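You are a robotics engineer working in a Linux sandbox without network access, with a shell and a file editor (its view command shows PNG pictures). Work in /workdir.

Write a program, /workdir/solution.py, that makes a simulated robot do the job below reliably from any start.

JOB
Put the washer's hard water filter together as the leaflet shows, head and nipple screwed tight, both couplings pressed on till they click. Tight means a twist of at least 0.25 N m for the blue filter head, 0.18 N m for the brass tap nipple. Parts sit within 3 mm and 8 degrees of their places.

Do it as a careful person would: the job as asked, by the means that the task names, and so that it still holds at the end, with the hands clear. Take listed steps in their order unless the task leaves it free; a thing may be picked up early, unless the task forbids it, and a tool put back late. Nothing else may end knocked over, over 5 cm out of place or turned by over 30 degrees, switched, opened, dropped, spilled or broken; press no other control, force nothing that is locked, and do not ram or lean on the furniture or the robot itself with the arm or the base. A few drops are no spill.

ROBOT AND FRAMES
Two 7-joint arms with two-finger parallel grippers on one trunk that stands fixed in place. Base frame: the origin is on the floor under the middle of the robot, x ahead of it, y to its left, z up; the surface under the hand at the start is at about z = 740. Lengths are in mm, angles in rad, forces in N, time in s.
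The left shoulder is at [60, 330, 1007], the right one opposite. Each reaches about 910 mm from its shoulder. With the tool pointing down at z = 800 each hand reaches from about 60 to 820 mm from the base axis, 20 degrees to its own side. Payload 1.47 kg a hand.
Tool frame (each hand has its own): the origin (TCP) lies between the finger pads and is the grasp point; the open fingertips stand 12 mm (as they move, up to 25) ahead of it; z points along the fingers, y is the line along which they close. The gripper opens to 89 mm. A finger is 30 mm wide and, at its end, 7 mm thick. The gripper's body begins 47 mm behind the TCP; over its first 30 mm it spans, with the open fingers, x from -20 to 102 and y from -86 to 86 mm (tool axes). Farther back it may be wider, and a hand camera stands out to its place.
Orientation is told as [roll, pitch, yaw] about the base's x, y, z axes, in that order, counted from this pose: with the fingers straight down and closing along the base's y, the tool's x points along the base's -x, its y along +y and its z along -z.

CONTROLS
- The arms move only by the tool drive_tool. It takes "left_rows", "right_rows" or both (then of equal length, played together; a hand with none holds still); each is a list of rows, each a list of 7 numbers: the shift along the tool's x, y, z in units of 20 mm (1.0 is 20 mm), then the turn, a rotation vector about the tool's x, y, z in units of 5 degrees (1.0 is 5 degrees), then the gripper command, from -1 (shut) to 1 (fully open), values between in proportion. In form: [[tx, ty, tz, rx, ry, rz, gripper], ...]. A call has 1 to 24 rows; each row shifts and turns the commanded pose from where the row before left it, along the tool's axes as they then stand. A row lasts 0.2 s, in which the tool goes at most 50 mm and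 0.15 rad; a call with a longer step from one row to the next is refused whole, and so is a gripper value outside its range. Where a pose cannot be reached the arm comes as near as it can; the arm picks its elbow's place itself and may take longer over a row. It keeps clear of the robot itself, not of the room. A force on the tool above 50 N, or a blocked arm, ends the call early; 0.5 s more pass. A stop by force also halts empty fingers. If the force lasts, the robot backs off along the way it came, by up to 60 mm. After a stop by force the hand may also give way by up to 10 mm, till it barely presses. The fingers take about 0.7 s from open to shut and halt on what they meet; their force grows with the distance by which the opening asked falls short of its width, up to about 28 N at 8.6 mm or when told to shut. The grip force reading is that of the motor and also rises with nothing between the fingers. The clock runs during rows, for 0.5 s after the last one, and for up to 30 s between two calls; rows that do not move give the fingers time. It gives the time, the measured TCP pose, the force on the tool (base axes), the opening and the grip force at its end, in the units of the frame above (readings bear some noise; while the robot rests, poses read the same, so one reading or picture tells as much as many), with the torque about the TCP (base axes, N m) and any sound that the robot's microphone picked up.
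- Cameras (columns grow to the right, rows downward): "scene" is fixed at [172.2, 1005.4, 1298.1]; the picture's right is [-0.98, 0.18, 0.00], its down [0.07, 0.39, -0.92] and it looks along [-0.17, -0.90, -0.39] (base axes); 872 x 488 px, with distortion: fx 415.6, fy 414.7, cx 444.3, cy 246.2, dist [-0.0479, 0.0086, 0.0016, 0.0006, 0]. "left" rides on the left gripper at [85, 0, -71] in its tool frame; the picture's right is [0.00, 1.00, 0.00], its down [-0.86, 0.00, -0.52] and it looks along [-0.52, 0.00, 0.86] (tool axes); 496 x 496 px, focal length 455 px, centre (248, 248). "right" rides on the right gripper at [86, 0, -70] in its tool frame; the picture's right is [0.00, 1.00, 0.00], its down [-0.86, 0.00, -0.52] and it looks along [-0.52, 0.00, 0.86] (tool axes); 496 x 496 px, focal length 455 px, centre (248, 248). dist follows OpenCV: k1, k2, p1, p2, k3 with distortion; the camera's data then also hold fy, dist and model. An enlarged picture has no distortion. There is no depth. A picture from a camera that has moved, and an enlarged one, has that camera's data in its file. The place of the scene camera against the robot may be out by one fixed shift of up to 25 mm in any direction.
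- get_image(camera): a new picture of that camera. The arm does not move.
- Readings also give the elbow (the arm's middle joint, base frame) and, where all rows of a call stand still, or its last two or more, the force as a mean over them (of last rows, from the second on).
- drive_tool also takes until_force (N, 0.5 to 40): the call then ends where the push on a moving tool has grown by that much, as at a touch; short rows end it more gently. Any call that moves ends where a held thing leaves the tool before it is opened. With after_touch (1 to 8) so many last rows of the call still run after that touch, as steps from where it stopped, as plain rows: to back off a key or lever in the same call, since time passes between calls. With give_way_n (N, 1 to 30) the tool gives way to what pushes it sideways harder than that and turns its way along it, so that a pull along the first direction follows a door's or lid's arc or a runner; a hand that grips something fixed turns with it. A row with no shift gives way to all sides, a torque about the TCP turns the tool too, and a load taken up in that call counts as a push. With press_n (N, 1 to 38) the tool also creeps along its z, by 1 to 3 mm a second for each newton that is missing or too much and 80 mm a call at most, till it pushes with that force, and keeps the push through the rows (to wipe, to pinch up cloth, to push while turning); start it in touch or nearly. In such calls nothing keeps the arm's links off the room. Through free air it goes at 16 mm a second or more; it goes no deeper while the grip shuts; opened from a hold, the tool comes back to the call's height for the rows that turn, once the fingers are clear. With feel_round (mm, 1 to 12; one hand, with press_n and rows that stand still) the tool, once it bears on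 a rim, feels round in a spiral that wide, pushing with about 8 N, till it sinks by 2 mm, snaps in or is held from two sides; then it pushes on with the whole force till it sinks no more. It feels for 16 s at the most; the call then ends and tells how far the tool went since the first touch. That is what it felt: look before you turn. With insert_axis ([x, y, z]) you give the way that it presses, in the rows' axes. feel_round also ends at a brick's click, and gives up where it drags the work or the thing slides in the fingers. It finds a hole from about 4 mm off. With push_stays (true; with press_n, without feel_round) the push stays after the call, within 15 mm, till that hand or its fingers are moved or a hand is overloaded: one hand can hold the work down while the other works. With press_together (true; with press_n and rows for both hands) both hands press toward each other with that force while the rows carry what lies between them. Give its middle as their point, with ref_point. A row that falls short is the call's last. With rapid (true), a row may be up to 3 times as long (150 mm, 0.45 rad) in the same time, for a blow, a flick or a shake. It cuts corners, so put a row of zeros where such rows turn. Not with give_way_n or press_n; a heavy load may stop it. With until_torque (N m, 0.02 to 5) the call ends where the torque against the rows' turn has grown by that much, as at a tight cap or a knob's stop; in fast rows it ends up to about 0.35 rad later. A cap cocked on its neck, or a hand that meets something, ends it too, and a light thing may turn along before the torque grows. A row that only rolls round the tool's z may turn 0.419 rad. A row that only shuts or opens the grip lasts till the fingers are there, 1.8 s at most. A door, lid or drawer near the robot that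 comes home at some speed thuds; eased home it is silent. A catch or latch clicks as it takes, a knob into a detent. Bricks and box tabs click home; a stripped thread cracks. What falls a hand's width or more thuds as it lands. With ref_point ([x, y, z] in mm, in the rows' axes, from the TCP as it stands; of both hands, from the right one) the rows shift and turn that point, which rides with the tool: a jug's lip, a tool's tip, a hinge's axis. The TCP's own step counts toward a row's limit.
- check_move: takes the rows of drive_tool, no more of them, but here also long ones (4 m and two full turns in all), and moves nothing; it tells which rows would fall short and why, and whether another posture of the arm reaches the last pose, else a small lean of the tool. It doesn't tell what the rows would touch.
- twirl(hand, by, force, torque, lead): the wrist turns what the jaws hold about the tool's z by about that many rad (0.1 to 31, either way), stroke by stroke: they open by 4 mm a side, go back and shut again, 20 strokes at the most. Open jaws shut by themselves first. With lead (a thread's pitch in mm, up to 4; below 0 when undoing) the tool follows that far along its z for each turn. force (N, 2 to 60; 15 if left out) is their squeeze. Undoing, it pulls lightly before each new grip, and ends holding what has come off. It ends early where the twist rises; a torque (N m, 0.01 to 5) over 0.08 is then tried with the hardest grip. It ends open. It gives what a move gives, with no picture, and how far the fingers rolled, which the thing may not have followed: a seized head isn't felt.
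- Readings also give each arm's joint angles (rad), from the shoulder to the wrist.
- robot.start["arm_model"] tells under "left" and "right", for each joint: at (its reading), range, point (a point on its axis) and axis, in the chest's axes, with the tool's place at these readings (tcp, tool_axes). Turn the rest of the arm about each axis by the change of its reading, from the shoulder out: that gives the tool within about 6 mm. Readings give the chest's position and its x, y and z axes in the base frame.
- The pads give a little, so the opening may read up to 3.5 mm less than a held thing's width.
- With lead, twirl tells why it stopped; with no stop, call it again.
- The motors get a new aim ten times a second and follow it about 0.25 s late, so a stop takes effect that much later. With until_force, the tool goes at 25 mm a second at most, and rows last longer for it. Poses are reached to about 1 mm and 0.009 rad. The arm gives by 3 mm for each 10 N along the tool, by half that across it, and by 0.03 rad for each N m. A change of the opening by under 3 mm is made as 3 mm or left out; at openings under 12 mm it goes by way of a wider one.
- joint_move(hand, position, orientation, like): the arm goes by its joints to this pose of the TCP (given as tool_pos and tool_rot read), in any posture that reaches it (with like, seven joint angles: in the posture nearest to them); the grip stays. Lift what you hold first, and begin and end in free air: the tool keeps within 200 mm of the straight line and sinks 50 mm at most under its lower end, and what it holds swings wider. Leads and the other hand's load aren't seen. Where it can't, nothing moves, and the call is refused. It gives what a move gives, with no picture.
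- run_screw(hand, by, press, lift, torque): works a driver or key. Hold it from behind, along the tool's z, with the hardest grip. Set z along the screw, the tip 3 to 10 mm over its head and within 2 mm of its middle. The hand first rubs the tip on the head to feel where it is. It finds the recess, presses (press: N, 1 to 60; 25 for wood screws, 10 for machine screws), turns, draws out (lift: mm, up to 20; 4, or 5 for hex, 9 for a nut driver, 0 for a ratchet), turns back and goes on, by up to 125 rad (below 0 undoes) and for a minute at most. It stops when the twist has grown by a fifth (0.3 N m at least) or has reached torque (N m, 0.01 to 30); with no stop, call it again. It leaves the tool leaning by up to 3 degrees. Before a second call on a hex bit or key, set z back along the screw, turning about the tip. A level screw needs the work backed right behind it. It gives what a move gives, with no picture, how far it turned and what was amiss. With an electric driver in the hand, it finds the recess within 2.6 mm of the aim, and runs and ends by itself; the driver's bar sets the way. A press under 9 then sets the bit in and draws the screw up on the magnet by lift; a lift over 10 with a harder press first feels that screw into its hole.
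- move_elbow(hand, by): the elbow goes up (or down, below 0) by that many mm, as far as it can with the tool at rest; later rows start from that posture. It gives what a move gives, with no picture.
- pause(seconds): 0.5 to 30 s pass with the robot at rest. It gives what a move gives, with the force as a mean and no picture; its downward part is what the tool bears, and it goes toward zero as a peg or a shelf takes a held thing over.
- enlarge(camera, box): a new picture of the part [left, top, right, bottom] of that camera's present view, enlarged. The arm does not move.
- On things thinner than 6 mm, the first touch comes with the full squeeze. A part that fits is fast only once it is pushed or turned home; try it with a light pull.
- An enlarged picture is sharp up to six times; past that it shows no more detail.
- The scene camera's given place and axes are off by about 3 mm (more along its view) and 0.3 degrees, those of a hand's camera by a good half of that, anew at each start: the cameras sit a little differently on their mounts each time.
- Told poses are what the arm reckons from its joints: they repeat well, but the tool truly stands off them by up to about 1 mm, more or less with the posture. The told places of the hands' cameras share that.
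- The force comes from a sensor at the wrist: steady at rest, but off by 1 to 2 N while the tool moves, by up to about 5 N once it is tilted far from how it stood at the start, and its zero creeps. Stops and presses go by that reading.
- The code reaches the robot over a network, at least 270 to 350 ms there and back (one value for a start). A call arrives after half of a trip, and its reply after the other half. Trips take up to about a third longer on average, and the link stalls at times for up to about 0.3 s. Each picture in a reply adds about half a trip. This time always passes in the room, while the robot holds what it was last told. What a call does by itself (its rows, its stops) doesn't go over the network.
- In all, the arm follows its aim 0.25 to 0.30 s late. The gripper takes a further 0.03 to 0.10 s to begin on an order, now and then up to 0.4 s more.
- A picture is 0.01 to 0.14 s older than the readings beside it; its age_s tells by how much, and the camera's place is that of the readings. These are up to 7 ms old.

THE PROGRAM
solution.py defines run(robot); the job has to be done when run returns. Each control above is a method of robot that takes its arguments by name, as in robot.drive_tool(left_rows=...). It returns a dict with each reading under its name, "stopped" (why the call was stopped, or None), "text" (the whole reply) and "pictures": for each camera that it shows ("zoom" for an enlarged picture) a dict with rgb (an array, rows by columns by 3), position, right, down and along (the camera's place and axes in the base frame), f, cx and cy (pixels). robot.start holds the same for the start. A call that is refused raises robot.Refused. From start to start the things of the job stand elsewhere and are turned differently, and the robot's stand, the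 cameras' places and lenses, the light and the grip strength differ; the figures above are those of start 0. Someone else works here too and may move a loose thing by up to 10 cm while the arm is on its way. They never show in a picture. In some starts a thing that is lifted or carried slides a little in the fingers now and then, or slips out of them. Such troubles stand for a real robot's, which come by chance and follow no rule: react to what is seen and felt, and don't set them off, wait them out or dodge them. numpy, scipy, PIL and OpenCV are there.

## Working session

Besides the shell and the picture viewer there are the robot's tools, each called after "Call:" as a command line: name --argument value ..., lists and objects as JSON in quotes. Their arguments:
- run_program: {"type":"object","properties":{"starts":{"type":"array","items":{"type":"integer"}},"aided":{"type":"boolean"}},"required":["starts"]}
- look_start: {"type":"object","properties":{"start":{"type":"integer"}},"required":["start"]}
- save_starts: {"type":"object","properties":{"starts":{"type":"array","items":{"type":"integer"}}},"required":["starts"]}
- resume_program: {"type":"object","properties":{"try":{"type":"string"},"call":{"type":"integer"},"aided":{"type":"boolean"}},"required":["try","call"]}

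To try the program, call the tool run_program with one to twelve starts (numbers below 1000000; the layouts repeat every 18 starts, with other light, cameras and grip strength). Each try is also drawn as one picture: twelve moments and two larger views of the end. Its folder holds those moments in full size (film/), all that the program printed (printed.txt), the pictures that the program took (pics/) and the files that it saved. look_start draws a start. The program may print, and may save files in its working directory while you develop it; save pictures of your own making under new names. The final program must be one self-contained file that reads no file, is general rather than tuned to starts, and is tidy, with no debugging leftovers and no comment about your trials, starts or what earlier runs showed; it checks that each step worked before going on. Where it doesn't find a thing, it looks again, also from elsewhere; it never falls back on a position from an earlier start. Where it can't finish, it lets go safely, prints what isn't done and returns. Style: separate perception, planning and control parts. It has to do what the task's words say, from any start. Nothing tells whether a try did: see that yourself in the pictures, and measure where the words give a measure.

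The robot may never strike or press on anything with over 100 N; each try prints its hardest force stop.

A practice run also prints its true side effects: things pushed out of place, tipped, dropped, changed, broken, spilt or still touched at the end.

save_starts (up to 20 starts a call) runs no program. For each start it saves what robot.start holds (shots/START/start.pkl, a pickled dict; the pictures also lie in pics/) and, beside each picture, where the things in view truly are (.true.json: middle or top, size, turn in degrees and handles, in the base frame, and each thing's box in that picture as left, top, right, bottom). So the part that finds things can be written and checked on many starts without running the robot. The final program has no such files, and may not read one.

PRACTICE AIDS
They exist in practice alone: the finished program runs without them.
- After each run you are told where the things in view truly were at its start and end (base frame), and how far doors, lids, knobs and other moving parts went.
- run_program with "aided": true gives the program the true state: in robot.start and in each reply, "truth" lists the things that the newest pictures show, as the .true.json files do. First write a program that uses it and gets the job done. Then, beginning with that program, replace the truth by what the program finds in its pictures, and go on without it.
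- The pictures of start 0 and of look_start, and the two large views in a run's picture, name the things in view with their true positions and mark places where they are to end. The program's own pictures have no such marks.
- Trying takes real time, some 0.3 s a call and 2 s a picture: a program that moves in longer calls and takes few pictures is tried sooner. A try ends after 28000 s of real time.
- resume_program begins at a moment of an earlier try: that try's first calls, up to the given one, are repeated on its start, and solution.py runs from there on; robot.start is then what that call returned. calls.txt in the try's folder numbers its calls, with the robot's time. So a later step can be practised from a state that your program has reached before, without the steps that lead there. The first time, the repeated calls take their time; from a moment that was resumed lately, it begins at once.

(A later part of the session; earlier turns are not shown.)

```bash
cd /workdir && sed -n 1,330p src/3_planning.py
```

```text
# =====================================================================================
# Planning
# =====================================================================================

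LEANS = np.array([0, -6, 6, -12, 12, -18, 18]) * DEG
FINGER_HALF_WIDTH = 15.0
STANDOFF = 75.0  # how far back along its fingers a hand waits before it closes in
HOVER = 62.0  # how far over its seat a held part waits
HOLD_OPENING = 78.0
CROSSING_HEIGHTS = (835, 875, 925, 985, 1050)
ARMS_APART = 20.0
ARM_GAP_WORTH = 4.0  # the elbow is always near the wall, so a small gap there counts as much as a wide one at the hand
MIDFIELD = np.array([470.0, -100.0, TABLE])


class Arm:
    """The kinematics of one arm, for many poses at once, with its elbow up."""

    WRIST_REACH = 641.0
    FREE = [0, 1, 3, 4, 5]

    def __init__(self, model, chest):
        self.at, self.limits = np.array(model["at"]), np.array(model["range"])
        self.points, self.axes = chest.apply(model["point"]), unit(model["axis"]) @ chest.R.T
        frame = Rotation.from_matrix(np.transpose(model["tool_axes"])).as_matrix()
        self.tool = chest @ Pose(np.array(model["tcp"]), frame)
        self.shoulder = self.points[0]
        self.side = np.sign(self.shoulder[1])  # 1 for the left arm, -1 for the right
        place, heading = ((260, 530, 1080), -50) if self.side > 0 else ((280, -365, 1080), 80)
        self.parking = Pose(np.array(place, float), tool_axes(heading * DEG))
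        self.parked = self.solve([self.parking])[0]

    def forward(self, angles):
        """The tool's places and axes, and a point on each joint's axis with that axis."""
        count = len(angles)
        turns = turn((self.axes * (angles - self.at)[..., None]).reshape(-1, 3)).reshape(count, 7, 3, 3)
        rotation, shift = np.tile(np.eye(3), (count, 1, 1)), np.zeros((count, 3))
        points, axes = np.empty((count, 7, 3)), np.empty((count, 7, 3))
        for i in range(7):
            points[:, i], axes[:, i] = rotation @ self.points[i] + shift, rotation @ self.axes[i]
            rotation = rotation @ turns[:, i]
            shift = points[:, i] - rotation @ self.points[i]
        return shift + rotation @ self.tool.p, rotation @ self.tool.R, points, axes

    def balls(self, angles):
        """Centres and radii of balls round the arm, whose forearm bulges outward; the last three are its hand."""
        places, frames, points, axes = self.forward(angles)
        elbow, wrist = points[:, 3], points[:, 5]
        back = -axes[:, 4] * np.sign(np.sum(axes[:, 4] * (wrist - elbow), 1, keepdims=True))
        elbow_out, wrist_out = self.side * axes[:, 3], self.side * axes[:, 5]
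        balls = [(self.shoulder + k * (elbow - self.shoulder), 60) for k in (0.25, 0.5, 0.75, 1.0)]
        balls += [(elbow + 72 * elbow_out, 66), (wrist + 272 * back + 60 * elbow_out, 55)]
        balls += [(wrist + k * back, 50) for k in (270, 210, 150)]
        balls += [(wrist + 70 * back + 50 * wrist_out, 40), (wrist + 50 * wrist_out, 48), (wrist, 58)]
        balls += [(places + frames @ point, radius) for *point, radius in (
            (0, 0, -300, 52), (0, 0, -247, 52), (0, 0, -208, 42), (0, 0, -170, 42),
            (0, 0, -100, 62), (0, 0, -30, 62), (85, 0, -85, 35))]
        centres, radii = zip(*balls)
        return np.stack(centres, 1), np.array(radii, float)

    def solve(self, poses):
        """Joint angles for the poses, and how awkward each posture is (inf where there is none)."""
        places, goals = np.array([pose.p for pose in poses]), np.array([pose.R for pose in poses])
        outward = places - 247 * goals[..., 2] - self.shoulder
        angles = np.tile([0.0, 0.2, 0.0, 1.7, 0.0, 1.2, 0.0], (len(poses), 1))
        angles[:, 0] = self.axes[0, 2] * np.arctan2(outward[:, 1], outward[:, 0])
        for _ in range(18):
            tips, frames, points, axes = self.forward(angles)
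            error = np.hstack([(places - tips) / 300, goals[..., 2] - frames[..., 2]])
            slopes = np.concatenate([np.cross(axes, tips[:, None] - points) / 300,
                                     np.cross(axes, frames[:, None, :, 2])], 2)[:, self.FREE]
            damped = slopes @ slopes.transpose(0, 2, 1) + 1e-3 * np.eye(5)
            step = np.linalg.solve(damped, slopes @ error[..., None])[..., 0]
            angles[:, self.FREE] += step * 0.5 / np.maximum(np.abs(step).max(1, keepdims=True), 0.5)
        tips, frames, points, _ = self.forward(angles)
        across = np.einsum("nij,ni->nj", frames, goals[..., 0])
        angles[:, 6] = wrap(np.sign(self.axes[6] @ self.tool.z) * np.arctan2(across[:, 1], across[:, 0]))
        spare = np.minimum(angles - self.limits[:, 0], self.limits[:, 1] - angles).min(1)
        stretch = np.linalg.norm(points[:, 5] - self.shoulder, axis=1)
        cost = (2 * ramp(spare, 0.5, 0.1) + 3 * ramp(stretch, 590, self.WRIST_REACH) + 3 * ramp(stretch, 280, 180)
                + 5 * ramp(angles[:, 5], 0.7, 0.3) + ramp(np.abs(angles[:, 4]), 0.8, 1.8))
        possible = ((np.linalg.norm(places - tips, axis=1) < 2) & (np.linalg.norm(error, axis=1) < 0.02)
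                    & (spare > 0.12) & (stretch < self.WRIST_REACH) & (angles[:, 5] > 0.3))
        return angles, np.where(possible, cost, np.inf)


def spread_over(*spans, spacing=17.0):
    """Points on the faces of a box."""
    grids = [np.linspace(low, high, max(2, int(abs(high - low) / spacing) + 2)) for low, high in spans]
    return [point for point in product(*grids) if any(v in span for v, span in zip(point, spans))]


@lru_cache(maxsize=100)
def hand_points(opening):
    """Points on the fingers, and on the rest of the hand with its camera, in the tool frame."""
    tip, inner = finger_reach(opening), opening / 2
    finger = (spread_over((-15, 15), (inner, inner + 7), (tip, tip - 11))
              + spread_over((-15, 15), (inner + 13, inner + 14), (tip - 11, tip - 37)))
    link = [point for x in (-12, 12)
            for point in np.linspace((x, inner + 22, tip - 34), (x, 53 + 0.4 * opening, -35 - 0.35 * opening), 4)]
    camera = [(x, y, z) for x, z in ((74, -79), (99, -64), (111, -84), (86, -98), (92, -81), (62, -106), (45, -117))
              for y in (-14, 0, 14)]
    body = (spread_over((-22, 28), (-53, 53), (-45, -100))
            + spread_over((-38, 38), (-50, 50), (-110, -180), spacing=25.0)
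            + spread_over((-57, -40), (-25, 25), (-80, -118), spacing=25.0))
    mirror = np.array([1, -1, 1])
    return np.vstack([finger, finger * mirror]), np.vstack([link, link * mirror, camera, body])


def outline_points(part):
    """Points on a part's outside, in its own frame."""
    if part is BOWL:
        return np.vstack([part.shape.rim[::8], outline_points(FLANGE) + UP * (NECK_TOP - 3)])
    return np.concatenate([Solid.around(radius, height, HEADINGS[::2]) for radius, height in part.shape.corners])


def convex_pieces(part):
    """Sets of points whose hulls together hide the part."""
    if part is not BOWL:
        return [outline_points(part)]
    spigot = outline_points(SPIGOT) + [SPIGOT_PLACE, 0.0, BASE_HEIGHT]
    prisms = (part.shape.rim, BASE_HEIGHT), (outline_points(FLANGE), PORT_TOP)
    return [spigot] + [np.vstack([loop, loop + UP * top]) for loop, top in prisms]


@dataclass
class World:
    """What is believed: the room, the loose things and what has been fitted so far."""

    room: Room = field(default_factory=Room)
    things: dict = field(default_factory=dict)
    fitted: dict = field(default_factory=dict)  # the height of each fitted part's origin
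    fast: set = field(default_factory=set)  # the parts that were felt to get tight or heard to click
    last_seen: dict = field(default_factory=dict)
    uneven: list = field(default_factory=list)  # posts round places where nothing more is to be set down
    rest: np.ndarray = None  # where the ring's wooden rest stands
    station: np.ndarray = None  # where the spigot was when the bowl was found to be well placed

    def forget(self, part):
        self.last_seen[part] = self.things.pop(part).middle

    def make_way_for(self, thing):
        """Forget the small parts that were believed to be where this thing has turned up, unless it rests on one."""
        for part in () if thing.propped else self.things.keys() - {thing.part, BOWL}:
            if any(level_distance(self.things[part].middle, post) < post[2] for post in self.posts_of(thing)):
                self.forget(part)

    def shift_bowl(self, by):
        self.things[BOWL] = replace(self.things[BOWL], pose=self.things[BOWL].pose.shifted(at_height(by, 0.0)))

    def seat(self, part, height):
        """The part upright at this height over its place in the filter."""
        bowl = self.things[BOWL].pose
        aside = SPIGOT_PLACE if part in (GREY_COUPLING, SPIGOT) else 0.0
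        return Thing(part, bowl @ Pose(np.array([aside, 0.0, height]), np.eye(3)))

    @property
    def spigot(self):
        return self.seat(SPIGOT, BASE_HEIGHT)

    def landmark(self, part=None):
        """What shows best where this part's seat is."""
        if part is GREY_COUPLING:
            return self.spigot
        for top in (NIPPLE, HEAD):
            if top in self.fitted:
                return self.seat(top, self.fitted[top])
        return self.seat(ROD, ROD_HEIGHT)

    def posts_of(self, thing, ignore=()):
        """Upright cylinders (x, y, radius, top) that contain the thing."""
        shape = thing.part.shape
        if thing.part is not BOWL:
            ends = [thing.pose.p + thing.pose.z * shape.height * k for k in (0.25, 0.75)]
            lying = np.hypot(*thing.pose.z[:2])
            top = thing.middle[2] + shape.height / 2 * abs(thing.pose.z[2]) + shape.radius * lying
            radius = REST_RADIUS if thing.part is RING and thing.raised else shape.radius + 3 * lying
            return [(*end[:2], radius, top) for end in ends]
        spans = [(x, 31.0, BASE_HEIGHT) for x in (-5.0, 20.0, 45.0)]
        spans += [(0.0, 28.0, NECK_TOP), (SPIGOT_PLACE, 7.0, SPIGOT_TOP)]
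        spans += [(SPIGOT_PLACE * (part is GREY_COUPLING), part.shape.radius, height + part.shape.height)
                  for part, height in self.fitted.items() if part not in ignore]
        tops = thing.pose.apply([(x, 0.0, top) for x, _, top in spans])
        return [(x, y, span[1], top) for (x, y, top), span in zip(tops, spans)]

    def posts(self, ignore=()):
        posts = [post for part, thing in self.things.items() if part not in ignore
                 for post in self.posts_of(thing, ignore)]
        if BOWL not in self.things and BOWL in self.last_seen:
            posts.append((*self.last_seen[BOWL][:2], 130.0, TABLE + 185))
        if self.rest is not None:
            posts.append((*self.rest[:2], REST_RADIUS, TABLE + REST_HEIGHT))
        if RING in ignore and RING in self.things and self.things[RING].raised:
            posts = [post for post in posts if post[3] > TABLE + REST_HEIGHT + 0.5]
        return np.array(posts + self.room.clutter).reshape(-1, 4)

    def room_at(self, places, ignore=()):
        """How much bare table there is round each place."""
        posts = np.vstack([self.posts(ignore), *self.uneven])
        gaps = np.linalg.norm(places[:, None, :2] - posts[:, :2], axis=2) - posts[:, 2]
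        return np.minimum(gaps.min(1, initial=np.inf), self.room.inset(places) - 15)


@dataclass(frozen=True)
class Grasp:
    """Where a hand takes a thing, and how the thing then sits in its tool frame."""

    hand: object
    pose: Pose
    load: Thing
    width: float
    cost: float

    @property
    def opening(self):
        return self.width + {RING: 10.0, BOWL: 24.0}.get(self.load.part, 18.0)


def fingers_at(tips, axes, width):
    """The tool pose that puts the middle of the fingertips here."""
    return Pose(tips - finger_reach(width) * axes[:, 2], axes)


def backed_off(pose, distance=STANDOFF):
    return pose.shifted(-distance * pose.z)


def top_grasps(hand, thing, lean, higher=0.0):
    """Grasps of an upright thing from above, with the hand leaning so far toward its camera."""
    part = thing.part
    upright = Pose(thing.pose.p, tilted(thing.heading if part is BOWL else 0.0))
    walls = product((RING_WALL, -RING_WALL), (0, 5 * DEG, 10 * DEG)) if part is RING else [(0.0, 0.0)]
    for (aside, side), heading in product(walls, HEADINGS):
        axes = tool_axes(heading, lean)
        tips = upright.p + UP * (part.tips + higher + 9 * abs(np.sin(lean))) + aside * axes[:, 1]
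        load = Thing(part, fingers_at(tips, axes, part.width).inverse() @ upright)
        if part is BOWL:
            pose, swing = thing.pose @ load.pose.inverse(), abs(load.pose.R[0, 0])
        else:
            pose, swing = fingers_at(tips, tool_axes(heading, lean, side * np.sign(aside)), part.width), 0.0
        yield Grasp(hand, pose, load, part.width, (0.45 * abs(lean) + 0.5 * side) / DEG + swing)


def slant_grasps(hand, ring, prop):
    """Grasps of the wall of a ring that lies on a prop of this height; the higher the wall is there, the better."""
    for heading, aside in product(HEADINGS, (RING_WALL, -RING_WALL)):
        axes = tool_axes(heading)
        outward = aside * axes[:, 1]
        tips = at_height(ring.middle + outward * np.cos(ring.tilt), TABLE + prop + 0.8)
        pose = fingers_at(tips, axes, RING.width)
        yield Grasp(hand, pose, Thing(RING, pose.inverse() @ ring.pose), RING.width, 15 * outward @ ring.pose.z)


def leaning_tools(heading, leans):
    """For each lean toward the heading, the tool with its camera on the high side and on the low side."""
    for lean in leans:
        yield lean, tool_axes(heading + np.pi, -lean)
        yield lean, tool_axes(heading, lean)


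def up_the_pads(heading, lean):
    """The way along a leaning fingertip's edge from its low corner to its high one."""
    return UP * np.sin(lean) - level(heading) * np.cos(lean)


def side_grasps(hand, thing, leans, side=0.0):
    """Grasps across a lying thing, with the hand leaning toward its top and by `side` round its axis."""
    part, heading = thing.part, thing.heading
    lying = Pose(thing.pose.p, tilted(heading, thing.tilt))
    for lean, axes in leaning_tools(heading, leans):
        half_edge = -FINGER_HALF_WIDTH * up_the_pads(heading, lean)
        rise = TABLE + 2.0 + 22 * abs(side) + max(-2 * half_edge[2], 0.0) - lying.p[2]
        corner = lying.p + UP * rise + level(heading) * (1.5 - rise * lying.z[2]) / np.sin(thing.tilt)
        load = fingers_at(corner + half_edge, axes, part.girth).inverse() @ lying
        yield Grasp(hand, lying.rolled(side) @ load.inverse(), Thing(part, load), part.girth, 0.4 * abs(side) / DEG)


def end_grasps(hand, thing, leans):
    """Grasps of a lying thing by its ends, anywhere across the pads; a cartridge may be taken off its axis."""
    part, lying = thing.part, Pose(thing.pose.p, tilted(thing.heading, thing.tilt))
    places, leeway = ((10, 0, -10, -17), 10.0) if part.reversible else ((10, 0, -10), 1.0)
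    for heading, place in product(thing.heading + np.array([90, -90]) * DEG, places):
        for lean, axes in leaning_tools(heading, leans):
            tips = thing.middle + 4.5 * axes[:, 2] + place * up_the_pads(heading, lean)
            rise = max(TABLE + 1 + FINGER_HALF_WIDTH * np.sin(lean) - tips[2], 0.0)
            if rise < leeway:
                pose = fingers_at(tips + UP * rise, axes, part.shape.height)
                yield Grasp(hand, pose, Thing(part, pose.inverse() @ lying), part.shape.height, 20.0 + 0.2 * abs(place))


def corner_grasps(hand, thing, leans):
    """Grasps of an upright or capsized thing with the lowest corners of the pads, for a hand that may lean far."""
    part, headings = thing.part, thing.heading + HEADINGS
    if thing.upright:
        point, width, cost = thing.pose.p + UP * (part.tips + 4.5), part.width, 20.0
    else:
        point, width, cost = thing.pose.apply(UP * part.shape.belly), part.girth, 0.0
        headings = headings if thing.tilt > 170 * DEG else headings[:1]
    for heading in headings:
        for lean, axes in leaning_tools(heading, leans):
            pose = fingers_at(point + 4.5 * axes[:, 2] + 10 * (lean > 0) * up_the_pads(heading, lean), axes, width)
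            load = pose.inverse() @ Pose(thing.pose.p, tilted(heading, thing.tilt))
            yield Grasp(hand, pose, Thing(part, load), width, cost)


def righting_grasps(hand, thing, leans):
    return (corner_grasps if thing.capsized else side_grasps)(hand, thing, np.array(leans) * DEG)


def way_up(thing):
    """The leans at which to take a thing that isn't upright and the tilts at which to let it go, in degrees.

    Let go aslant, a thing rights itself; a disc does so even from its edge. The head takes two turns from its top.
    """
    if not thing.capsized:
        return range(25, 61, 5), (6, 14)
    if thing.part is not HEAD:
        return (45, 64, 67), (70, 74)
    return ((10, 20, 30, 40), (132,)) if thing.tilt > 160 * DEG else ((30, 40, 50, 60), (36, 44))


def shifting_grasps(hand, thing):
    """All the grasps with which a thing could be carried as it rests."""
    if thing.upright:
        for lean in (0,) if thing.part is RING else (0, -10, 10, -20):
            yield from top_grasps(hand, thing, lean * DEG)
    if not (thing.upright or thing.capsized):
        for side in (0, -10, 10, -18, 18):
            yield from side_grasps(hand, thing, np.arange(-30, 31, 10) * DEG, side * DEG)
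        yield from end_grasps(hand, thing, np.array([0, 10, 20, 30, 45, 60]) * DEG)
```

```bash
cd /workdir && sed -n 330,644p src/3_planning.py
```

```text
        yield from end_grasps(hand, thing, np.array([0, 10, 20, 30, 45, 60]) * DEG)
    elif thing.part is not RING:
        yield from corner_grasps(hand, thing, np.array([0, 30, 45, 60]) * DEG)


def cheapest(options, costs, what):
    if not len(options) or not np.isfinite(np.min(costs)):
        raise NoWay(f"no way to {what}")
    return options[int(np.argmin(costs))]


class Planner:
    """Chooses poses and routes that the arms reach and that keep clear of everything."""

    def __init__(self, world, hands):
        self.world, self.hands = world, hands
        self.dead_ends = []  # hands and poses that have not worked

    def clearance(self, hand, angles, opening, poses=None, load=None, ignore=(), landing=False):
        """The least gap round hand, load and arm in each posture.

        Goal `poses` count on the other arm being parked. In a `landing` fingers and load may come to the table.
        """
        other = next(h for h in self.hands if h is not hand)
        places, frames = hand.arm.forward(angles)[:2]
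        if poses is not None:
            places, frames = np.array([pose.p for pose in poses]), np.array([pose.R for pose in poses])
        fingers, body = hand_points(round(opening))
        carried = load.pose.apply(outline_points(load.part)) if load else np.zeros((0, 3))
        points = places[:, None] + np.vstack([body, fingers, carried]) @ frames.transpose(0, 2, 1)
        centres, radii = hand.arm.balls(angles)
        its_centres, its_radii = other.arm.balls(other.joints[None] if poses is None else other.arm.parked)
        between = np.linalg.norm(centres[:, :, None] - its_centres, axis=3) - radii[:, None] - its_radii
        centres, radii = centres[:, :-3], radii[:-3]
        gaps = [points[:, :len(body) if landing else None, 2] - TABLE, self.world.room.clearance(points),
                centres[..., 2] - TABLE - radii, between.min(2) - ARMS_APART,
                ARM_GAP_WORTH * (self.world.room.clearance(centres) - radii)]
        lowest = points[..., 2].min(0)
        for x, y, radius, top in self.world.posts(ignore):
            low = points[:, lowest < top + 40]
            beside, above = np.hypot(low[..., 0] - x, low[..., 1] - y) - radius, low[..., 2] - top
            gaps.append(np.where((beside > 0) & (above > 0), np.hypot(beside, above), np.maximum(beside, above)))
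            beside, above = np.hypot(centres[..., 0] - x, centres[..., 1] - y), np.maximum(centres[..., 2] - top, 0)
            gaps.append(np.hypot(beside, above) - radii - radius)
        return np.min([gap.min(1, initial=np.inf) for gap in gaps], 0)

    def rate(self, hand, poses, opening, least=3.0, **surroundings):
        """How awkward each pose is for the hand: inf where it is out of reach or has too little room."""
        angles, costs = hand.arm.solve(poses)
        places, frames = np.array([pose.p for pose in poses]), np.array([pose.R for pose in poses])
        costs += 6 * ramp(-hand.arm.side * places[:, 1], 180, 380) + 10 * ramp(angles[:, 0], 1.05, 1.3)
        for end in (pose for its_hand, pose in self.dead_ends if its_hand is hand):
            costs += 25 * ((np.linalg.norm(places - end.p, axis=1) < 40) & (np.sum(frames * end.R, (1, 2)) > 2.6))
        some = np.flatnonzero(np.isfinite(costs))
        if len(some):
            gaps = self.clearance(hand, angles[some], opening, [poses[i] for i in some], **surroundings)
            costs[some] += np.where(gaps < least, np.inf, 12 * np.exp(-np.maximum(gaps, 0) / 11))
        return costs

    def rate_landings(self, hand, poses, opening, ignore=(), load=None):
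        """As `rate`, for poses to which the hand comes along its fingers."""
        costs = self.rate(hand, poses, opening, ignore=ignore, load=load, landing=True)
        for distance, least in ((STANDOFF / 2, 3.0), (STANDOFF, 8.0)):
            some = np.flatnonzero(np.isfinite(costs))
            if len(some):
                standoffs = [backed_off(poses[i], distance) for i in some]
                costs[some] += 0.3 * self.rate(hand, standoffs, opening, least, ignore=ignore)
        return costs

    def ranked(self, grasps):
        """Those of the grasps that can be made, the easiest first."""
        rated = []
        for hand, opening in dict.fromkeys((grasp.hand, grasp.opening) for grasp in grasps):
            own = [grasp for grasp in grasps if grasp.hand is hand and grasp.opening == opening]
            costs = self.rate_landings(hand, [grasp.pose for grasp in own], opening, [own[0].load.part])
            rated += [replace(g, cost=g.cost + c) for g, c in zip(own, costs) if np.isfinite(g.cost + c)]
        return sorted(rated, key=lambda grasp: grasp.cost)

    # Fitting parts

    def seatings(self, hand, step, load, width):
        """Tool poses that hold the load on the rim of its seat, and how awkward each is."""
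        mouth = self.world.seat(step.part, step.mouth).pose
        depth = step.mouth - (step.home if step.clicks else step.lodged)
        poses = [mouth.rolled(heading) @ load.pose.inverse() for heading in HEADINGS]
        ignore = [step.part] if step.part is GREY_COUPLING else [step.part, BOWL]
        costs = self.rate(hand, [pose.shifted(-depth * UP) for pose in poses], width + 12, ignore=ignore, landing=True)
        costs += 0.3 * self.rate(hand, [pose.shifted(HOVER * UP) for pose in poses], width + 12, ignore=ignore)
        over_all = max(HOVER, 210 - step.mouth) if YELLOW_COUPLING in self.world.fitted else HOVER
        return poses, costs + 0.5 * hand.arm.solve([pose.shifted(over_all * UP) for pose in poses])[1]

    def grasp_to_fit(self, thing, step):
        """The best grasp of an upright part with which it can also be fitted, or None."""
        grasps = []
        for hand, lean in product(self.hands, (0.0,) if thing.part is RING else LEANS):
            own = list(top_grasps(hand, thing, lean))
            onward = self.seatings(hand, step, own[0].load, thing.part.width)[1].min()
            grasps += [replace(grasp, cost=grasp.cost + onward) for grasp in own if np.isfinite(onward)]
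        return next(iter(self.ranked(grasps)), None)

    def grasp_on_seat(self, step, seen):
        """The best grasp of a part on its seat."""
        grasps, costs = [], []
        for hand, lean in product(self.hands, LEANS if step.clicks else (0.0,)):
            own = list(slant_grasps(hand, seen, NECK_TOP) if step.part is RING else top_grasps(hand, seen, lean))
            ignore = [step.part] if step.part is GREY_COUPLING else [BOWL]
            ratings = self.rate_landings(hand, [grasp.pose for grasp in own], own[0].width + 12, ignore)
            grasps += own
            costs += [grasp.cost + rating for grasp, rating in zip(own, ratings)]
        return cheapest(grasps, costs, f"take hold of the {step.part.name}")

    def fingertips_at(self, tips, opening, along):
        """A hand and its pose, pointing down, with the middle of its fingertips here and their line nearly this way."""
        poses = [fingers_at(tips, tool_axes(heading), opening) for heading in HEADINGS]
        askew = np.array([10 * abs(pose.R[:, 0] @ along) for pose in poses])
        costs = [self.rate_landings(hand, poses, opening, [BOWL]) + askew for hand in self.hands]
        return cheapest(list(product(self.hands, poses)), np.concatenate(costs), "reach the top of the filter")

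    # Moving things about on the table

    def _places(self, spacing):
        places = np.array(list(product(np.arange(300, 680, spacing), np.arange(-420, 200, spacing), [TABLE])))
        return places[self.world.room.inset(places) > 55]

    def free_spots(self, hand, part, near, count):
        """Roomy places on the table that the hand reaches with ease, not too far from here."""
        places = self._places(20.0)
        room = self.world.room_at(places, [part])
        reach = np.linalg.norm((places - hand.arm.shoulder)[:, :2], axis=1)
        costs = (0.06 * np.linalg.norm(places - near, axis=1) + 0.2 * np.maximum(np.abs(reach - 470) - 60, 0)
                 - np.minimum(room, 90) + 0.4 * np.maximum(170 - self.world.room.inset(places), 0))
        if BOWL in self.world.things:
            costs += 0.5 * np.maximum(190 - np.linalg.norm(places - self.world.things[BOWL].pose.p, axis=1), 0)
        spots = []
        for i in np.argsort(costs):
            wanted = room[i] > part.shape.radius + 20 and len(spots) < count
            if wanted and all(level_distance(places[i], spot) > 70 for spot in spots):
                spots.append(places[i])
        return spots

    def _landings(self, hand, load, opening, goals_for):
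        goals, costs = goals_for(hand)
        poses = [goal.pose @ load.pose.inverse() for goal in goals]
        return goals, (costs + self.rate_landings(hand, poses, opening, [load.part], load) if goals else costs)

    def _best_move(self, grasps, goals_for, what):
        """The best of the grasps for reaching one of the goals, which `goals_for` lists with their costs."""
        goals_for = lru_cache(goals_for)
        costs = [grasp.cost + self._landings(grasp.hand, grasp.load, grasp.opening, goals_for)[1].min(initial=np.inf)
                 for grasp in grasps]
        return cheapest([replace(grasp, cost=cost) for grasp, cost in zip(grasps, costs)], costs, what), goals_for

    def landing(self, hand, goals_for):
        """The best of the goals for what the hand holds, as it holds it."""
        goals, costs = self._landings(hand, hand.load, hand.opening + 18, goals_for)
        return cheapest(goals, costs, f"put the {hand.load.part.name} down")

    def _resting_goals(self, hand, part, near, tilts):
        ways = list(product(enumerate(self.free_spots(hand, part, at_height(near, TABLE), 5)), HEADINGS[::2], tilts))
        return ([resting(part, spot, heading, tilt) for (_, spot), heading, tilt in ways],
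                np.array([0.5 * rank + 8 * abs(tilt - tilts[0]) for (rank, _), _, tilt in ways]))

    def stand_up(self, thing):
        """How to take a thing that isn't upright and turn it toward its foot."""
        leans, tilts = way_up(thing)
        grasps = self.ranked([grasp for hand in self.hands for grasp in righting_grasps(hand, thing, leans)])
        best_of_each_lean = {(grasp.hand, round(grasp.pose.R[2, 0], 2)): grasp for grasp in reversed(grasps)}
        return self._best_move(sorted(best_of_each_lean.values(), key=attrgetter("cost"))[:10],
                               lambda hand: self._resting_goals(hand, thing.part, thing.middle, np.array(tilts) * DEG),
                               f"stand the {thing.part.name} up")

    def shift(self, thing):
        """How to bring a thing, as it rests, to where there is more room to handle it."""
        def goals_for(hand):
            goals, costs = self._resting_goals(hand, thing.part, MIDFIELD, (0.0 if thing.upright else thing.tilt,))
            if goals and not thing.upright:
                onward = [next(righting_grasps(hand, goal, way_up(thing)[0][-2:])) for goal in goals]
                costs = costs + self.rate_landings(hand, [g.pose for g in onward], onward[0].opening, [thing.part])
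            return goals, costs

        grasps = self.ranked([grasp for hand in self.hands for grasp in shifting_grasps(hand, thing)])
        return self._best_move(grasps[:4], goals_for, f"shift the {thing.part.name}")

    def lay_flat(self, ring):
        """How to take a ring off what props it up."""
        grasps = self.ranked([grasp for hand in self.hands for grasp in slant_grasps(hand, ring, REST_HEIGHT)])
        return self._best_move(grasps[:4], lambda hand: self._resting_goals(hand, RING, ring.middle, (0.0, ring.tilt)),
                               "lay the sealing ring flat")

    def prepare(self, thing):
        """How to make a thing fit to be taken: stand it up if need be and if that is easy enough, else shift it."""
        if thing.propped:
            return self.lay_flat(thing)
        moves, costs = [], []
        for plan, detour in ((self.stand_up, 0.0), (self.shift, 14.0))[thing.upright:]:
            if min(costs, default=np.inf) > detour:
                with suppress(NoWay):
                    moves.append(plan(thing))
                    costs.append(moves[-1][0].cost + detour)
        return cheapest(moves, costs, f"handle the {thing.part.name}")

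    def put_aside(self, hand):
        """Where to set down what the hand holds, if need be in another attitude than it is held in."""
        held = Thing(hand.load.part, hand.pose @ hand.load.pose)
        tilts = list(dict.fromkeys((0.0 if held.upright else held.tilt, 0.0, *held.part.lies_at, *held.part.lands_at)))
        return self.landing(hand, lambda _: self._resting_goals(hand, held.part, held.middle, tilts))

    # The bowl's station

    @staticmethod
    def hold_pose(bowl):
        """Where the left hand pinches the base, leaning in over the spigot."""
        axes = tool_axes(heading_of(bowl.R[:, 0]), 37 * DEG)
        return fingers_at(bowl.apply([55.0, 0.0, 2.0]) - FINGER_HALF_WIDTH * axes[:, 0], axes, 2 * BASE_HALF_WIDTH)

    def rate_stations(self, bowls):
        """How awkward the job would be with the bowl at each of these poses."""
        left = self.hands[0]
        gone = [BOWL] + [step.part for step in LEAFLET[:4]] + [HEAD]
        costs = self.rate_landings(left, [self.hold_pose(bowl) for bowl in bowls], HOLD_OPENING, gone)
        costs += np.array([4 * abs(wrap(heading_of(bowl.R[:, 0]) - 80 * DEG)) ** 2 for bowl in bowls])
        for hand, height in zip(self.hands, (220.0, 290.0)):
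            away = [heading_of(bowl.p - hand.arm.shoulder) for bowl in bowls]
            costs += hand.arm.solve([Pose(bowl.p + height * UP, tool_axes(h)) for bowl, h in zip(bowls, away)])[1]
            costs += [3 * ramp(level_distance(bowl.p, hand.arm.shoulder), 540, 660) for bowl in bowls]
        axis, toe = (self.world.room_at(np.array([bowl.apply([x, 0, 0]) for bowl in bowls]), [BOWL]) for x in (0, 45))
        costs += 8 * ramp(axis, 105, 45) ** 2 + 2 * ramp(toe, 70, 40)
        return np.where(np.minimum(axis, toe) < 42, np.inf, costs)

    def move_to_station(self, elsewhere=False):
        """How to bring the bowl to where both hands can work on it; None if it is well placed and may stay."""
        bowl = self.world.things[BOWL]
        places = self._places(20.0)
        places = places[(self.world.room_at(places, [BOWL]) > 42) & (places[:, 1] > -220)]
        stations = [Pose(place, tilted(heading * DEG)) for place in places for heading in (55, 75, 95)]
        costs = self.rate_stations([bowl.pose] + stations)
        if elsewhere:
            costs[1:] += [20 * ramp(level_distance(station.p, bowl.pose.p), 170, 100) for station in stations]
        elif costs[0] < costs.min() + 3 and not bowl.propped:
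            return None
        costs = costs[1:] + 0.004 * np.array([level_distance(station.p, bowl.pose.p) for station in stations])
        best = np.argsort(costs)[:25]
        higher = 24.0 if HEAD in self.world.fast else 0.0
        leans = (40, 50) if NIPPLE in self.world.fitted else (0, -8, 8, -25, 25)
        grasps = self.ranked([grasp for hand, lean in product(self.hands, leans)
                              for grasp in top_grasps(hand, bowl, lean * DEG, higher)])
        goals = [Thing(BOWL, stations[i]) for i in best]
        return self._best_move(grasps[:14], lambda _: (goals, costs[best]), "move the bowl")

    def screwing_grip(self, hand, point):
        """The roll of a grip at this point on the filter from which the wrist turns freely both ways."""
        grips = [Pose(point, tool_axes(heading)) for heading in HEADINGS]
        costs = self.rate(hand, grips, 66, ignore=[BOWL]) + 2 * np.abs(hand.arm.solve(grips)[0][:, 6])
        return cheapest(grips, costs, "turn the part")

    # Looking and travelling

    def viewpoint(self, hands, target, distance, slope, heading):
        """A hand and its pose to see the target from this far, as nearly as may be from this side."""
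        options, costs = [], []
        for hand in hands:
            mount = hand.lens.mount
            frames = [tool_axes(heading + offset, np.arccos(-mount.z[0]) - slope) for offset in HEADINGS]
            poses = [Pose(target - axes @ (mount.p + distance * mount.z), axes) for axes in frames]
            options += [(hand, pose) for pose in poses]
            costs += list(self.rate(hand, poses, hand.opening, 20.0) + 6 * np.abs(wrap(HEADINGS)))
        return cheapest(options, costs, "get a view")

    def opposite_views(self, hand, point):
        """Four poses over a point: from two opposite sides, each near and far."""
        rounds = [[Pose(point + UP * height, tool_axes(heading + side)) for side, height in
                   ((0, 110), (0, 35), (np.pi, 35), (np.pi, 110))] for heading in HEADINGS]
        costs = self.rate(hand, sum(rounds, []), hand.opening, 10.0).reshape(-1, 4).sum(1)
        return cheapest(rounds, costs, "look at the bowl from both sides")

    def _leg_is_clear(self, hand, start, end):
        """Whether the straight way between two postures has room, and more of it far from its ends."""
        angles = np.linspace(start, end, 8 + int(12 * np.abs(end - start).max()))
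        places, frames = hand.arm.forward(angles)[:2]
        astray = np.linalg.norm(np.cross(places - places[0], unit(places[-1] - places[0])), axis=1).max()
        if astray > 180 or places[:, 2].min() < min(places[[0, -1], 2]) - 40:
            return False
        gaps = self.clearance(hand, angles, hand.opening, load=hand.load, ignore=[hand.load.part] if hand.load else ())
        sweep = level_distance(places[0], places[-1]) + 100 * np.linalg.norm(turn_between(frames[0], frames[-1]))
        growth = np.linspace(0, 0.1 * sweep, len(gaps))
        return (gaps >= np.minimum(np.minimum(gaps[0] + growth, gaps[-1] + growth[::-1]) - 3, 22)).all()

    def routes(self, hand, goal, height):
        """Clear routes that cross over at this height or more, the shortest first, as lists of (pose, angles)."""
        def above(pose):
            outward = at_height(pose.p - hand.arm.shoulder, 0.0)
            ways = [UP, UP - 0.45 * unit(outward)][:1 + (np.linalg.norm(outward) > 590)]
            rises = [z - pose.p[2] for z in CROSSING_HEIGHTS if z > pose.p[2] + 10 and z >= height]
            return [pose.shifted(way * rise) for rise in rises for way in ways]

        def length(way):
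            return (0.4 + np.linalg.norm(np.diff(angles[list(way)], axis=0), axis=1)).sum()

        side = hand.arm.side
        hubs = [Pose(np.array([x, y * side, 1060.0]), tool_axes(heading))
                for x, y in ((300, 365), (520, 340), (430, 200), (450, 0))
                for heading in (heading_of(hand.pose.R[:, 0]), heading_of(goal.R[:, 0]), -0.3 * side)]
        poses, stages = [hand.pose, goal], []
        for stage, needless in ((above(hand.pose), hand.pose.p[2] + 10 >= height), (hubs, True),
                                (above(goal), goal.p[2] + 10 >= height)):
            stages.append([()] * bool(needless) + [(len(poses) + i,) for i in range(len(stage))])
            poses += stage
        angles, costs = hand.arm.solve(poses)
        angles[0], costs[0] = hand.joints, 0.0
        ways = [(0, *sum(stops, ()), 1) for stops in product(*stages)]
        ways = [way for way in ways if np.isfinite(costs[list(way)]).all()]
        is_clear = lru_cache(None)(lambda start, end: self._leg_is_clear(hand, angles[start], angles[end]))
        for way in sorted(ways, key=length):
            if is_clear(*way[-2:]) and all(is_clear(*leg) for leg in zip(way, way[1:])):
                yield [(poses[i], angles[i]) for i in way[1:]]
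```

```bash
cd /workdir && cat src/5_job.py
```

```text
# =====================================================================================
# The job
# =====================================================================================


class Job:
    """Works through the leaflet, checking each step and trying it again if need be."""

    TRIES = 12

    def __init__(self, robot):
        link = Link(robot)
        self.world = World()
        self.planner = Planner(self.world, (Hand(link, "left"), Hand(link, "right")))
        self.mover = Mover(self.planner)
        self.scout = Scout(self.world, self.mover)
        self.worker = Worker(self.world, self.mover, self.scout)
        self.done = []
        self.fetches = Counter()

    def persist(self, action, *arguments):
        """Do something, making things safe and starting it anew after each mishap."""
        tries = 0.0
        while tries < self.TRIES:
            try:
                return action(*arguments)
            except Replan:
                tries += 0.3
            except Trouble as trouble:
                tries += 1.0
                print(f"Trying again: {trouble}.")
                self.tidy(self.worker.make_safe)
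        raise Trouble("too many tries")

    @staticmethod
    def tidy(action, *arguments):
        try:
            action(*arguments)
        except Trouble as trouble:
            print(f"While clearing up: {trouble}.")

    def station_bowl(self):
        """See to it that the bowl stands where both hands can work on it."""
        bowl = self.scout.locate(BOWL)
        moved = self.world.station is None or level_distance(self.world.spigot.middle, self.world.station) > 15
        if bowl.propped or moved and NIPPLE not in self.world.fast:
            move = self.planner.move_to_station()
            if move:
                self.worker.move(*move)
            self.world.station = self.world.spigot.middle

    def make_room(self, part):
        """Take the bowl away from a part that may lie against it."""
        base = self.world.things[BOWL].pose.apply([20, 0, 0])
        if not self.scout.search(part) or level_distance(self.world.things[part].middle, base) < 110:
            self.worker.move(*self.planner.move_to_station(elsewhere=True))
            self.world.last_seen[part] = base

    def find(self, step):
        """Make sure that the part is known to be on the table, or on its seat, where it may have fallen."""
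        part = step.part
        self.fetches[part] += 1
        if self.fetches[part] % 3 == 0:
            self.make_room(part)
        if not self.scout.search(part):
            if not (self.scout.peer_in(step)[0] if step.drops_in else self.scout.inspect(step).match > FAIR_MATCH):
                raise Trouble(f"the {part.name} is nowhere to be seen")
            self.world.fitted[part] = step.lodged

    def fetch(self, step):
        """Get the part into a hand, upright; stand it up or shift it first if it needs that."""
        for _ in range(4):
            thing = self.scout.locate(step.part)
            grasp = self.planner.grasp_to_fit(thing, step) if thing.upright and not thing.propped else None
            if grasp:
                self.scout.calibrate(grasp.hand)
                self.worker.take(grasp)
                return grasp.hand
            try:
                move = self.planner.prepare(thing)
            except NoWay:
                self.world.forget(step.part)
                raise
            self.worker.move(*move)
        raise Trouble(f"the {step.part.name} does not stay upright")

    def missing(self, part):
        """A part is not on its seat: take note of it and have the step done anew."""
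        del self.world.fitted[part]
        raise Trouble(f"the {part.name} is not on its seat")

    def settle_in(self, step):
        """See to it that a part which drops into a hollow has done so."""
        for _ in range(4):
            shows, sticks_out = self.scout.peer_in(step)
            if not shows and self.scout.search(step.part):
                self.missing(step.part)
            if not sticks_out:
                return
            self.worker.tamp(step)
        raise Trouble(f"the {step.part.name} does not drop in")

    def work_home(self, step):
        """Screw or press a part on its seat till it is fast and is seen to be home.

        A coupling whose click went unheard counts as fast once further presses no longer move it.
        """
        part = step.part
        for turns in range(4):
            seen = self.scout.inspect(step)
            if seen.match < FAIR_MATCH:
                seen = self.scout.inspect(step)
            if seen.match < FAIR_MATCH:
                self.missing(part)
            height = self.world.fitted[part] = max(seen.pose.p[2] - TABLE, step.home)
            fast = part is RING or part in self.world.fast or step.clicks and turns > 1
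            if fast and height < step.home + (5.5 if step.clicks else 3) and seen.tilt < 8 * DEG:
                return
            if seen.tilt > 27 * DEG or turns and (part is RING or step.pitch and height > step.lodged - 2):
                self.worker.take_off(step, seen)
                raise Trouble(f"the {part.name} sat askew")
            if part is RING:
                self.worker.smooth_down(step, seen)
            elif step.pitch:
                self.station_bowl()
                self.worker.screw(step)
            else:
                self.worker.press_again(step, seen)
        raise Trouble(f"the {part.name} does not go home")

    def fit(self, step):
        """One step of the leaflet: put the part on its seat, work it home and see that it is."""
        part = step.part
        self.worker.unload()
        if self.scout.locate(BOWL).propped:
            self.station_bowl()
        if part not in self.world.fitted:
            self.find(step)
        if part not in self.world.fitted:
            self.station_bowl()
            self.scout.calibrate(self.worker.right)
            self.worker.seat(self.fetch(step), step)
        if step.drops_in:
            self.settle_in(step)
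        else:
            self.work_home(step)
        self.world.fitted[part] = step.home

    def run(self):
        try:
            self.persist(self.scout.survey)
            for step in LEAFLET[len(self.done):]:
                self.persist(self.fit, step)
                self.done.append(step)
        except Trouble as trouble:
            print(f"Giving up: {trouble}.")
        for hand in self.planner.hands:
            self.tidy(self.mover.park, hand)
        undone = [step.part.name for step in LEAFLET if step not in self.done]
        print(f"Not fitted: {', '.join(undone)}." if undone else "The filter is put together.")


def run(robot):
    Job(robot).run()
```

```bash
cd /workdir && sed -n 1,330p src/4_control.py
```

```text
# =====================================================================================
# Control
# =====================================================================================

FULLY_OPEN = 89.0
TOUCH, PROD, NUDGE, PRESS = 3.5, 8.0, 12.0, 38.0  # N
BOWL_WEIGHT = 2.4  # N, with what is in it
SNUG = 3.6  # how far the ring is drawn back against the neck
SIGHT_BIAS = 0.7  # a held part sits this much nearer the camera than it seems to, against a seat farther off


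class Refusal(Trouble):
    """The robot would not make a move."""


class Link:
    """The line to the robot; it keeps the newest readings and counts the clicks that are heard."""

    def __init__(self, robot):
        self.robot, self.reading, self.clicks = robot, robot.start, 0

    def call(self, control, **arguments):
        try:
            reply = getattr(self.robot, control)(**arguments)
        except self.robot.Refused as refusal:
            raise Refusal(f"{control} was refused: {refusal}") from None
        if "left_tool_pos" in reply:
            self.reading = reply
        self.clicks += any(sound in reply["text"] for sound in ("click", "snap"))
        return reply


class Hand:
    """One arm with its gripper and camera. `aim` is the commanded pose, `load` what it holds."""

    def __init__(self, link, side):
        self.link, self.side = link, side
        start = link.reading
        chest = Pose(np.array(start["chest position"], float), np.transpose(start["chest axes"]))
        self.arm = Arm(start["arm_model"][side], chest)
        self.lens = Lens(start["pictures"][side], self.pose)
        self.aim, self.asked = self.pose, min(self.opening, FULLY_OPEN)
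        self.load = None
        self.steadying = False

    def _read(self, name):
        return np.array(self.link.reading[f"{self.side}_{name}"], float)

    @property
    def pose(self):
        return Pose(self._read("tool_pos"), Rotation.from_euler("xyz", self._read("tool_rot")).as_matrix() @ TOOL_DOWN)

    @property
    def opening(self):
        return float(self._read("opening"))

    @property
    def joints(self):
        return self._read("joint angles")

    @property
    def load_height(self):
        return float((self.pose @ self.load.pose).p[2] - TABLE)

    def view(self, focus, radius=None, past_load=True):
        """A picture: the whole view, or an enlargement of a ball round the focus."""
        if radius is None:
            picture = self.link.call("get_image", camera=self.side)["pictures"][self.side]
        else:
            box = self.lens.box_round(self.pose, focus, radius)
            picture = self.link.call("enlarge", camera=self.side, box=box)["pictures"]["zoom"]
        if self.lens.cast is None:
            self.lens.learn_cast(picture)
        view = View(picture, self.lens, self.pose, self.opening, focus)
        if self.load and past_load:
            view.cover((view.tool @ self.load.pose).apply(outline_points(self.load.part)), 1.5)
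        return view

    def weigh(self):
        """The downward pull on the wrist."""
        self.link.call("pause", seconds=0.5)
        return -float(self._read("wrist_force")[2])

    @property
    def slack(self):
        """Whether the fingers have closed in as far as they were asked to."""
        return self.opening < self.asked + 1.5

    def _check_load(self):
        if self.load and self.slack:
            raise Trouble(f"the {self.load.part.name} has slipped")

    def follow(self, poses, **guards):
        """Go through the poses, one row each; return the robot's replies."""
        replies = []
        for first in range(0, len(poses), 24):
            batch = poses[first:first + 24]
            steps = [start.inverse() @ end for start, end in zip([self.aim, *batch], batch)]
            rows = [[*map(float, step.p / 20), *map(float, turn_between(np.eye(3), step.R) / (5 * DEG)),
                     float(2 * self.asked / FULLY_OPEN - 1)] for step in steps]
            replies.append(self.link.call("drive_tool", **{f"{self.side}_rows": rows}, **guards))
            strayed = np.linalg.norm(self.pose.p - batch[-1].p) > 3 and "until_force" not in guards
            self.aim = self.pose if replies[-1]["stopped"] or strayed else batch[-1]
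            self._check_load()
            if replies[-1]["stopped"]:
                break
        return replies

    @staticmethod
    def line(start, goal, step):
        rotation = turn_between(start.R, goal.R)
        count = int(max(np.linalg.norm(goal.p - start.p) / step, np.linalg.norm(rotation) / 0.14)) + 1
        shares = np.arange(1, count + 1) / count
        return [Pose(start.p + share * (goal.p - start.p), turn(share * rotation) @ start.R) for share in shares]

    def slide(self, goal, step=20.0):
        """Go straight to the goal, through free air."""
        stopped = self.follow(self.line(self.aim, goal, step))[-1]["stopped"]
        if stopped:
            raise Trouble(stopped)

    def withdraw(self):
        self.slide(backed_off(self.aim), 12.0)

    def feel(self, goal, slow=10.0, force=TOUCH):
        """Go straight toward the goal, the last stretch slowly; tell whether something was touched."""
        way = goal.p - self.aim.p
        brink = goal.shifted(-unit(way) * slow)
        quick = self.line(self.aim, brink, 10.0) if np.linalg.norm(way) > slow + 2 else []
        poses = quick + (self.line(brink if quick else self.aim, goal, 1.3) if slow or not quick else [])
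        return bool(self.follow(poses, until_force=force)[-1]["stopped"])

    def trim(self, goal):
        """Go to the goal and take up what the arm falls short of it by; tell whether the way was free."""
        if self.feel(goal, 0.0, 6.0):
            return False
        short = goal.p - self.pose.p
        if np.linalg.norm(short[:2]) > 0.25:
            self.slide(self.aim.shifted(short))
        return True

    def swing(self, goal, angles):
        """Go to the goal by the joints."""
        reply = self.link.call("joint_move", hand=self.side, position=goal.p.tolist(), like=angles.tolist(),
                               orientation=Rotation.from_matrix(goal.R @ TOOL_DOWN).as_euler("xyz").tolist())
        self.aim = self.pose if reply["stopped"] else goal
        self._check_load()
        if reply["stopped"]:
            raise Trouble(reply["stopped"])

    def twirl(self, twist, pitch):
        """Screw down what stands between the fingers, by a good turn; tell whether it is tight."""
        reply = self.link.call("twirl", hand=self.side, by=8.0, force=20, torque=twist, lead=pitch)
        self.aim, self.asked = self.pose, min(self.opening, FULLY_OPEN)
        return "rose to the torque" in reply["text"]

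    def open_to(self, width):
        if abs(width - self.asked) > 1:
            self.asked = float(np.clip(width, 0, FULLY_OPEN))
            self.follow([self.aim])

    def close_on(self, width):
        """Squeeze something this wide; tell whether it is there."""
        self.open_to(max(width - 11, 4.5))
        return max(width - 4.5, self.asked + 1.5) < self.opening < width + 3.5

    def let_go(self, width):
        self.load = None
        self.open_to(width)


class Mover:
    """Takes the hands about the room."""

    def __init__(self, planner):
        self.planner, self.hands = planner, planner.hands

    def _go(self, hand, goal):
        if np.linalg.norm(goal.p - hand.pose.p) < 2 and np.linalg.norm(turn_between(hand.pose.R, goal.R)) < 0.03:
            return
        for height in (TABLE, *CROSSING_HEIGHTS[1:]):
            for route in islice(self.planner.routes(hand, goal, height), 3):
                with suppress(Refusal):
                    for pose, angles in route:
                        hand.swing(pose, angles)
                    return
        self.planner.dead_ends.append((hand, goal))
        raise NoWay(f"no clear way for the {hand.side} hand")

    def park(self, hand):
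        self._go(hand, hand.arm.parking)

    def travel(self, hand, goal):
        """Take a hand to the goal, with the other one out of the way unless it is needed."""
        other = next(h for h in self.hands if h is not hand)
        if not other.steadying:
            try:
                self.park(other)
            except NoWay:
                self.park(hand)
                self.park(other)
        self._go(hand, goal)


class Scout:
    """Points the cameras at things and keeps the world up to date with what they show."""

    SURVEY = ((500, 130, 185), (480, -130, 175), (440, -410, 150), (660, -300, 165))

    def __init__(self, world, mover):
        self.world, self.mover, self.hands = world, mover, mover.hands
        self.sides = cycle((70 * DEG, 100 * DEG, 50 * DEG))
        self.hard_to_see = set()

    def _take_up(self, hands, target, distance, slope, heading):
        """Bring one of the hands to where its camera looks at the target."""
        hand, pose = self.mover.planner.viewpoint(hands, target, distance, slope, heading)
        if not hand.load:
            hand.open_to(FULLY_OPEN)
        self.mover.travel(hand, pose)
        return hand

    def _view_from(self, target, distance, slope, heading):
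        hand = self._take_up(self.hands[:1] if target[1] > 60 else self.hands[1:], target, distance, slope, heading)
        return hand, hand.view(target)

    def _recognise(self, hand, view, wanted, known=(), fallen=False):
        """Look closely at each spot, known things apart, that might be a wanted part; keep each one's best sighting."""
        things = self.world.things
        loose = [step.part for step in LEAFLET if step.part not in self.world.fitted]
        for thing in known:
            for piece in convex_pieces(thing.part):
                view.cover(thing.pose.apply(piece))

        def vacant(place):
            taken = [*known, *(thing for thing in things.values() if thing.part in wanted and thing.match > SURE_MATCH)]
            return self.world.room.holds(place) and all(level_distance(place, other.middle) > 22 for other in taken)

        guesses = [guess for part in wanted for guess in detect(view, part, vacant, fallen)]
        visited = []
        for guess in sorted(guesses, key=BY_MATCH, reverse=True):
            needed = things[guess.part].match - 0.1 if guess.part in things else 0.3
            looked_at = any(level_distance(guess.middle, place) < 20 for place in visited)
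            if guess.match < needed or looked_at or not vacant(guess.middle):
                continue
            visited.append(guess.middle)
            best = identify(hand.view(guess.middle, 95 if guess.part is BOWL else 48), guess, loose, fallen)
            if best.part in wanted and best.match > (things[best.part].match if best.part in things else GOOD_MATCH):
                things[best.part] = best

    def survey(self):
        """Look over the whole table."""
        for x, y, heading in self.SURVEY:
            hand, view = self._view_from(np.array([x, y, TABLE]), 560, 66 * DEG, heading * DEG)
            self.world.room.add(view)
            self._recognise(hand, view, [BOWL] + [step.part for step in LEAFLET])
        if not self.world.things:
            raise Trouble("none of the parts is to be seen")
        room = self.world.room
        room.measure(self.world.things.values())
        self.world.things = {part: thing for part, thing in self.world.things.items() if room.holds(thing.middle)}

    def search(self, part):
        """Look for a part whose place isn't known, and tell whether it is found.

        It is sought where it was, then everywhere, at last also in the places of things that it may have knocked away.
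        """
        things = self.world.things
        if part in things:
            return True
        lookouts = [(self.world.last_seen[part], 400, 70, 180)] if part in self.world.last_seen else []
        lookouts += [((x, y), 560, 66, heading) for x, y, heading in self.SURVEY]
        lookouts += [((x, y), 430, 60, 180 - np.sign(y) * 60) for x in (380, 620) for y in (-380, -130, 130)]
        for looks, (place, distance, slope, heading) in enumerate(lookouts):
            known = [things[other] for other in things.keys() - {part} if other is BOWL or looks <= len(self.SURVEY)]
            with suppress(Trouble):
                hand, view = self._view_from(at_height(place, TABLE), distance, slope * DEG, heading * DEG)
                self._recognise(hand, view, [part], known, fallen=True)
            if part in things and (things[part].match > SURE_MATCH or looks >= len(self.SURVEY)):
                self.world.make_way_for(things[part])
                return True
        return False

    def locate(self, part):
        if not self.search(part):
            raise Trouble(f"the {part.name} is nowhere to be seen")
        return self.world.things[part]

    def confirm(self, hand, part):
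        """Look at a part from where the hand is; it has to be about where it was."""
        thing = self.world.things[part]
        focus, radius = (thing.pose.apply([15, 0, 35]), 85) if part is BOWL else (thing.middle, part.shape.radius + 28)
        seen = recheck(hand.view(focus, radius), thing)
        if seen.match < (0.28 if level_distance(seen.middle, thing.middle) < 5 else GOOD_MATCH):
            self.world.forget(part)
            raise Trouble(f"the {part.name} is not where it was")
        self.world.things[part] = seen
        return seen

    def sight_landmark(self, hand, part=None):
        """Measure where the seat for this part is, and put the bowl there."""
        for again in (False, True):
            if again or part is GREY_COUPLING:
                self.confirm(hand, BOWL)
            landmark = self.world.landmark(part)
            view = hand.view(landmark.middle, landmark.part.shape.radius + 14)
            seen = fit_landmark(view, landmark)
            if seen.match > 0.42:
                self.world.shift_bowl(seen.pose.p - landmark.pose.p)
                return view, seen
        raise Hidden(f"the {landmark.part.name} does not show clearly")

    def sight_load(self, hand):
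        """Measure how the held part sits between the fingers; if that fails, it is to be gripped anew, once."""
        held = Thing(hand.load.part, hand.pose @ hand.load.pose)
        seen = fit_in_hand(hand.view(held.middle, held.part.shape.radius + 20, past_load=False), hand.load)
        if seen.match > POOR_MATCH:
            hand.load = seen
        elif held.part not in self.hard_to_see:
            self.hard_to_see.add(held.part)
            raise Trouble(f"the {held.part.name} does not show clearly in the hand")

    def calibrate(self, hand):
        """Learn how the hand's camera truly sits, from opposite views of the top of the filter."""
        if hand.lens.calibrated:
            return
        landmark = self.world.landmark()
        top = landmark.pose.p + UP * (landmark.part.shape.height + 16)
        hand.open_to(FULLY_OPEN)
        sightings = []
```

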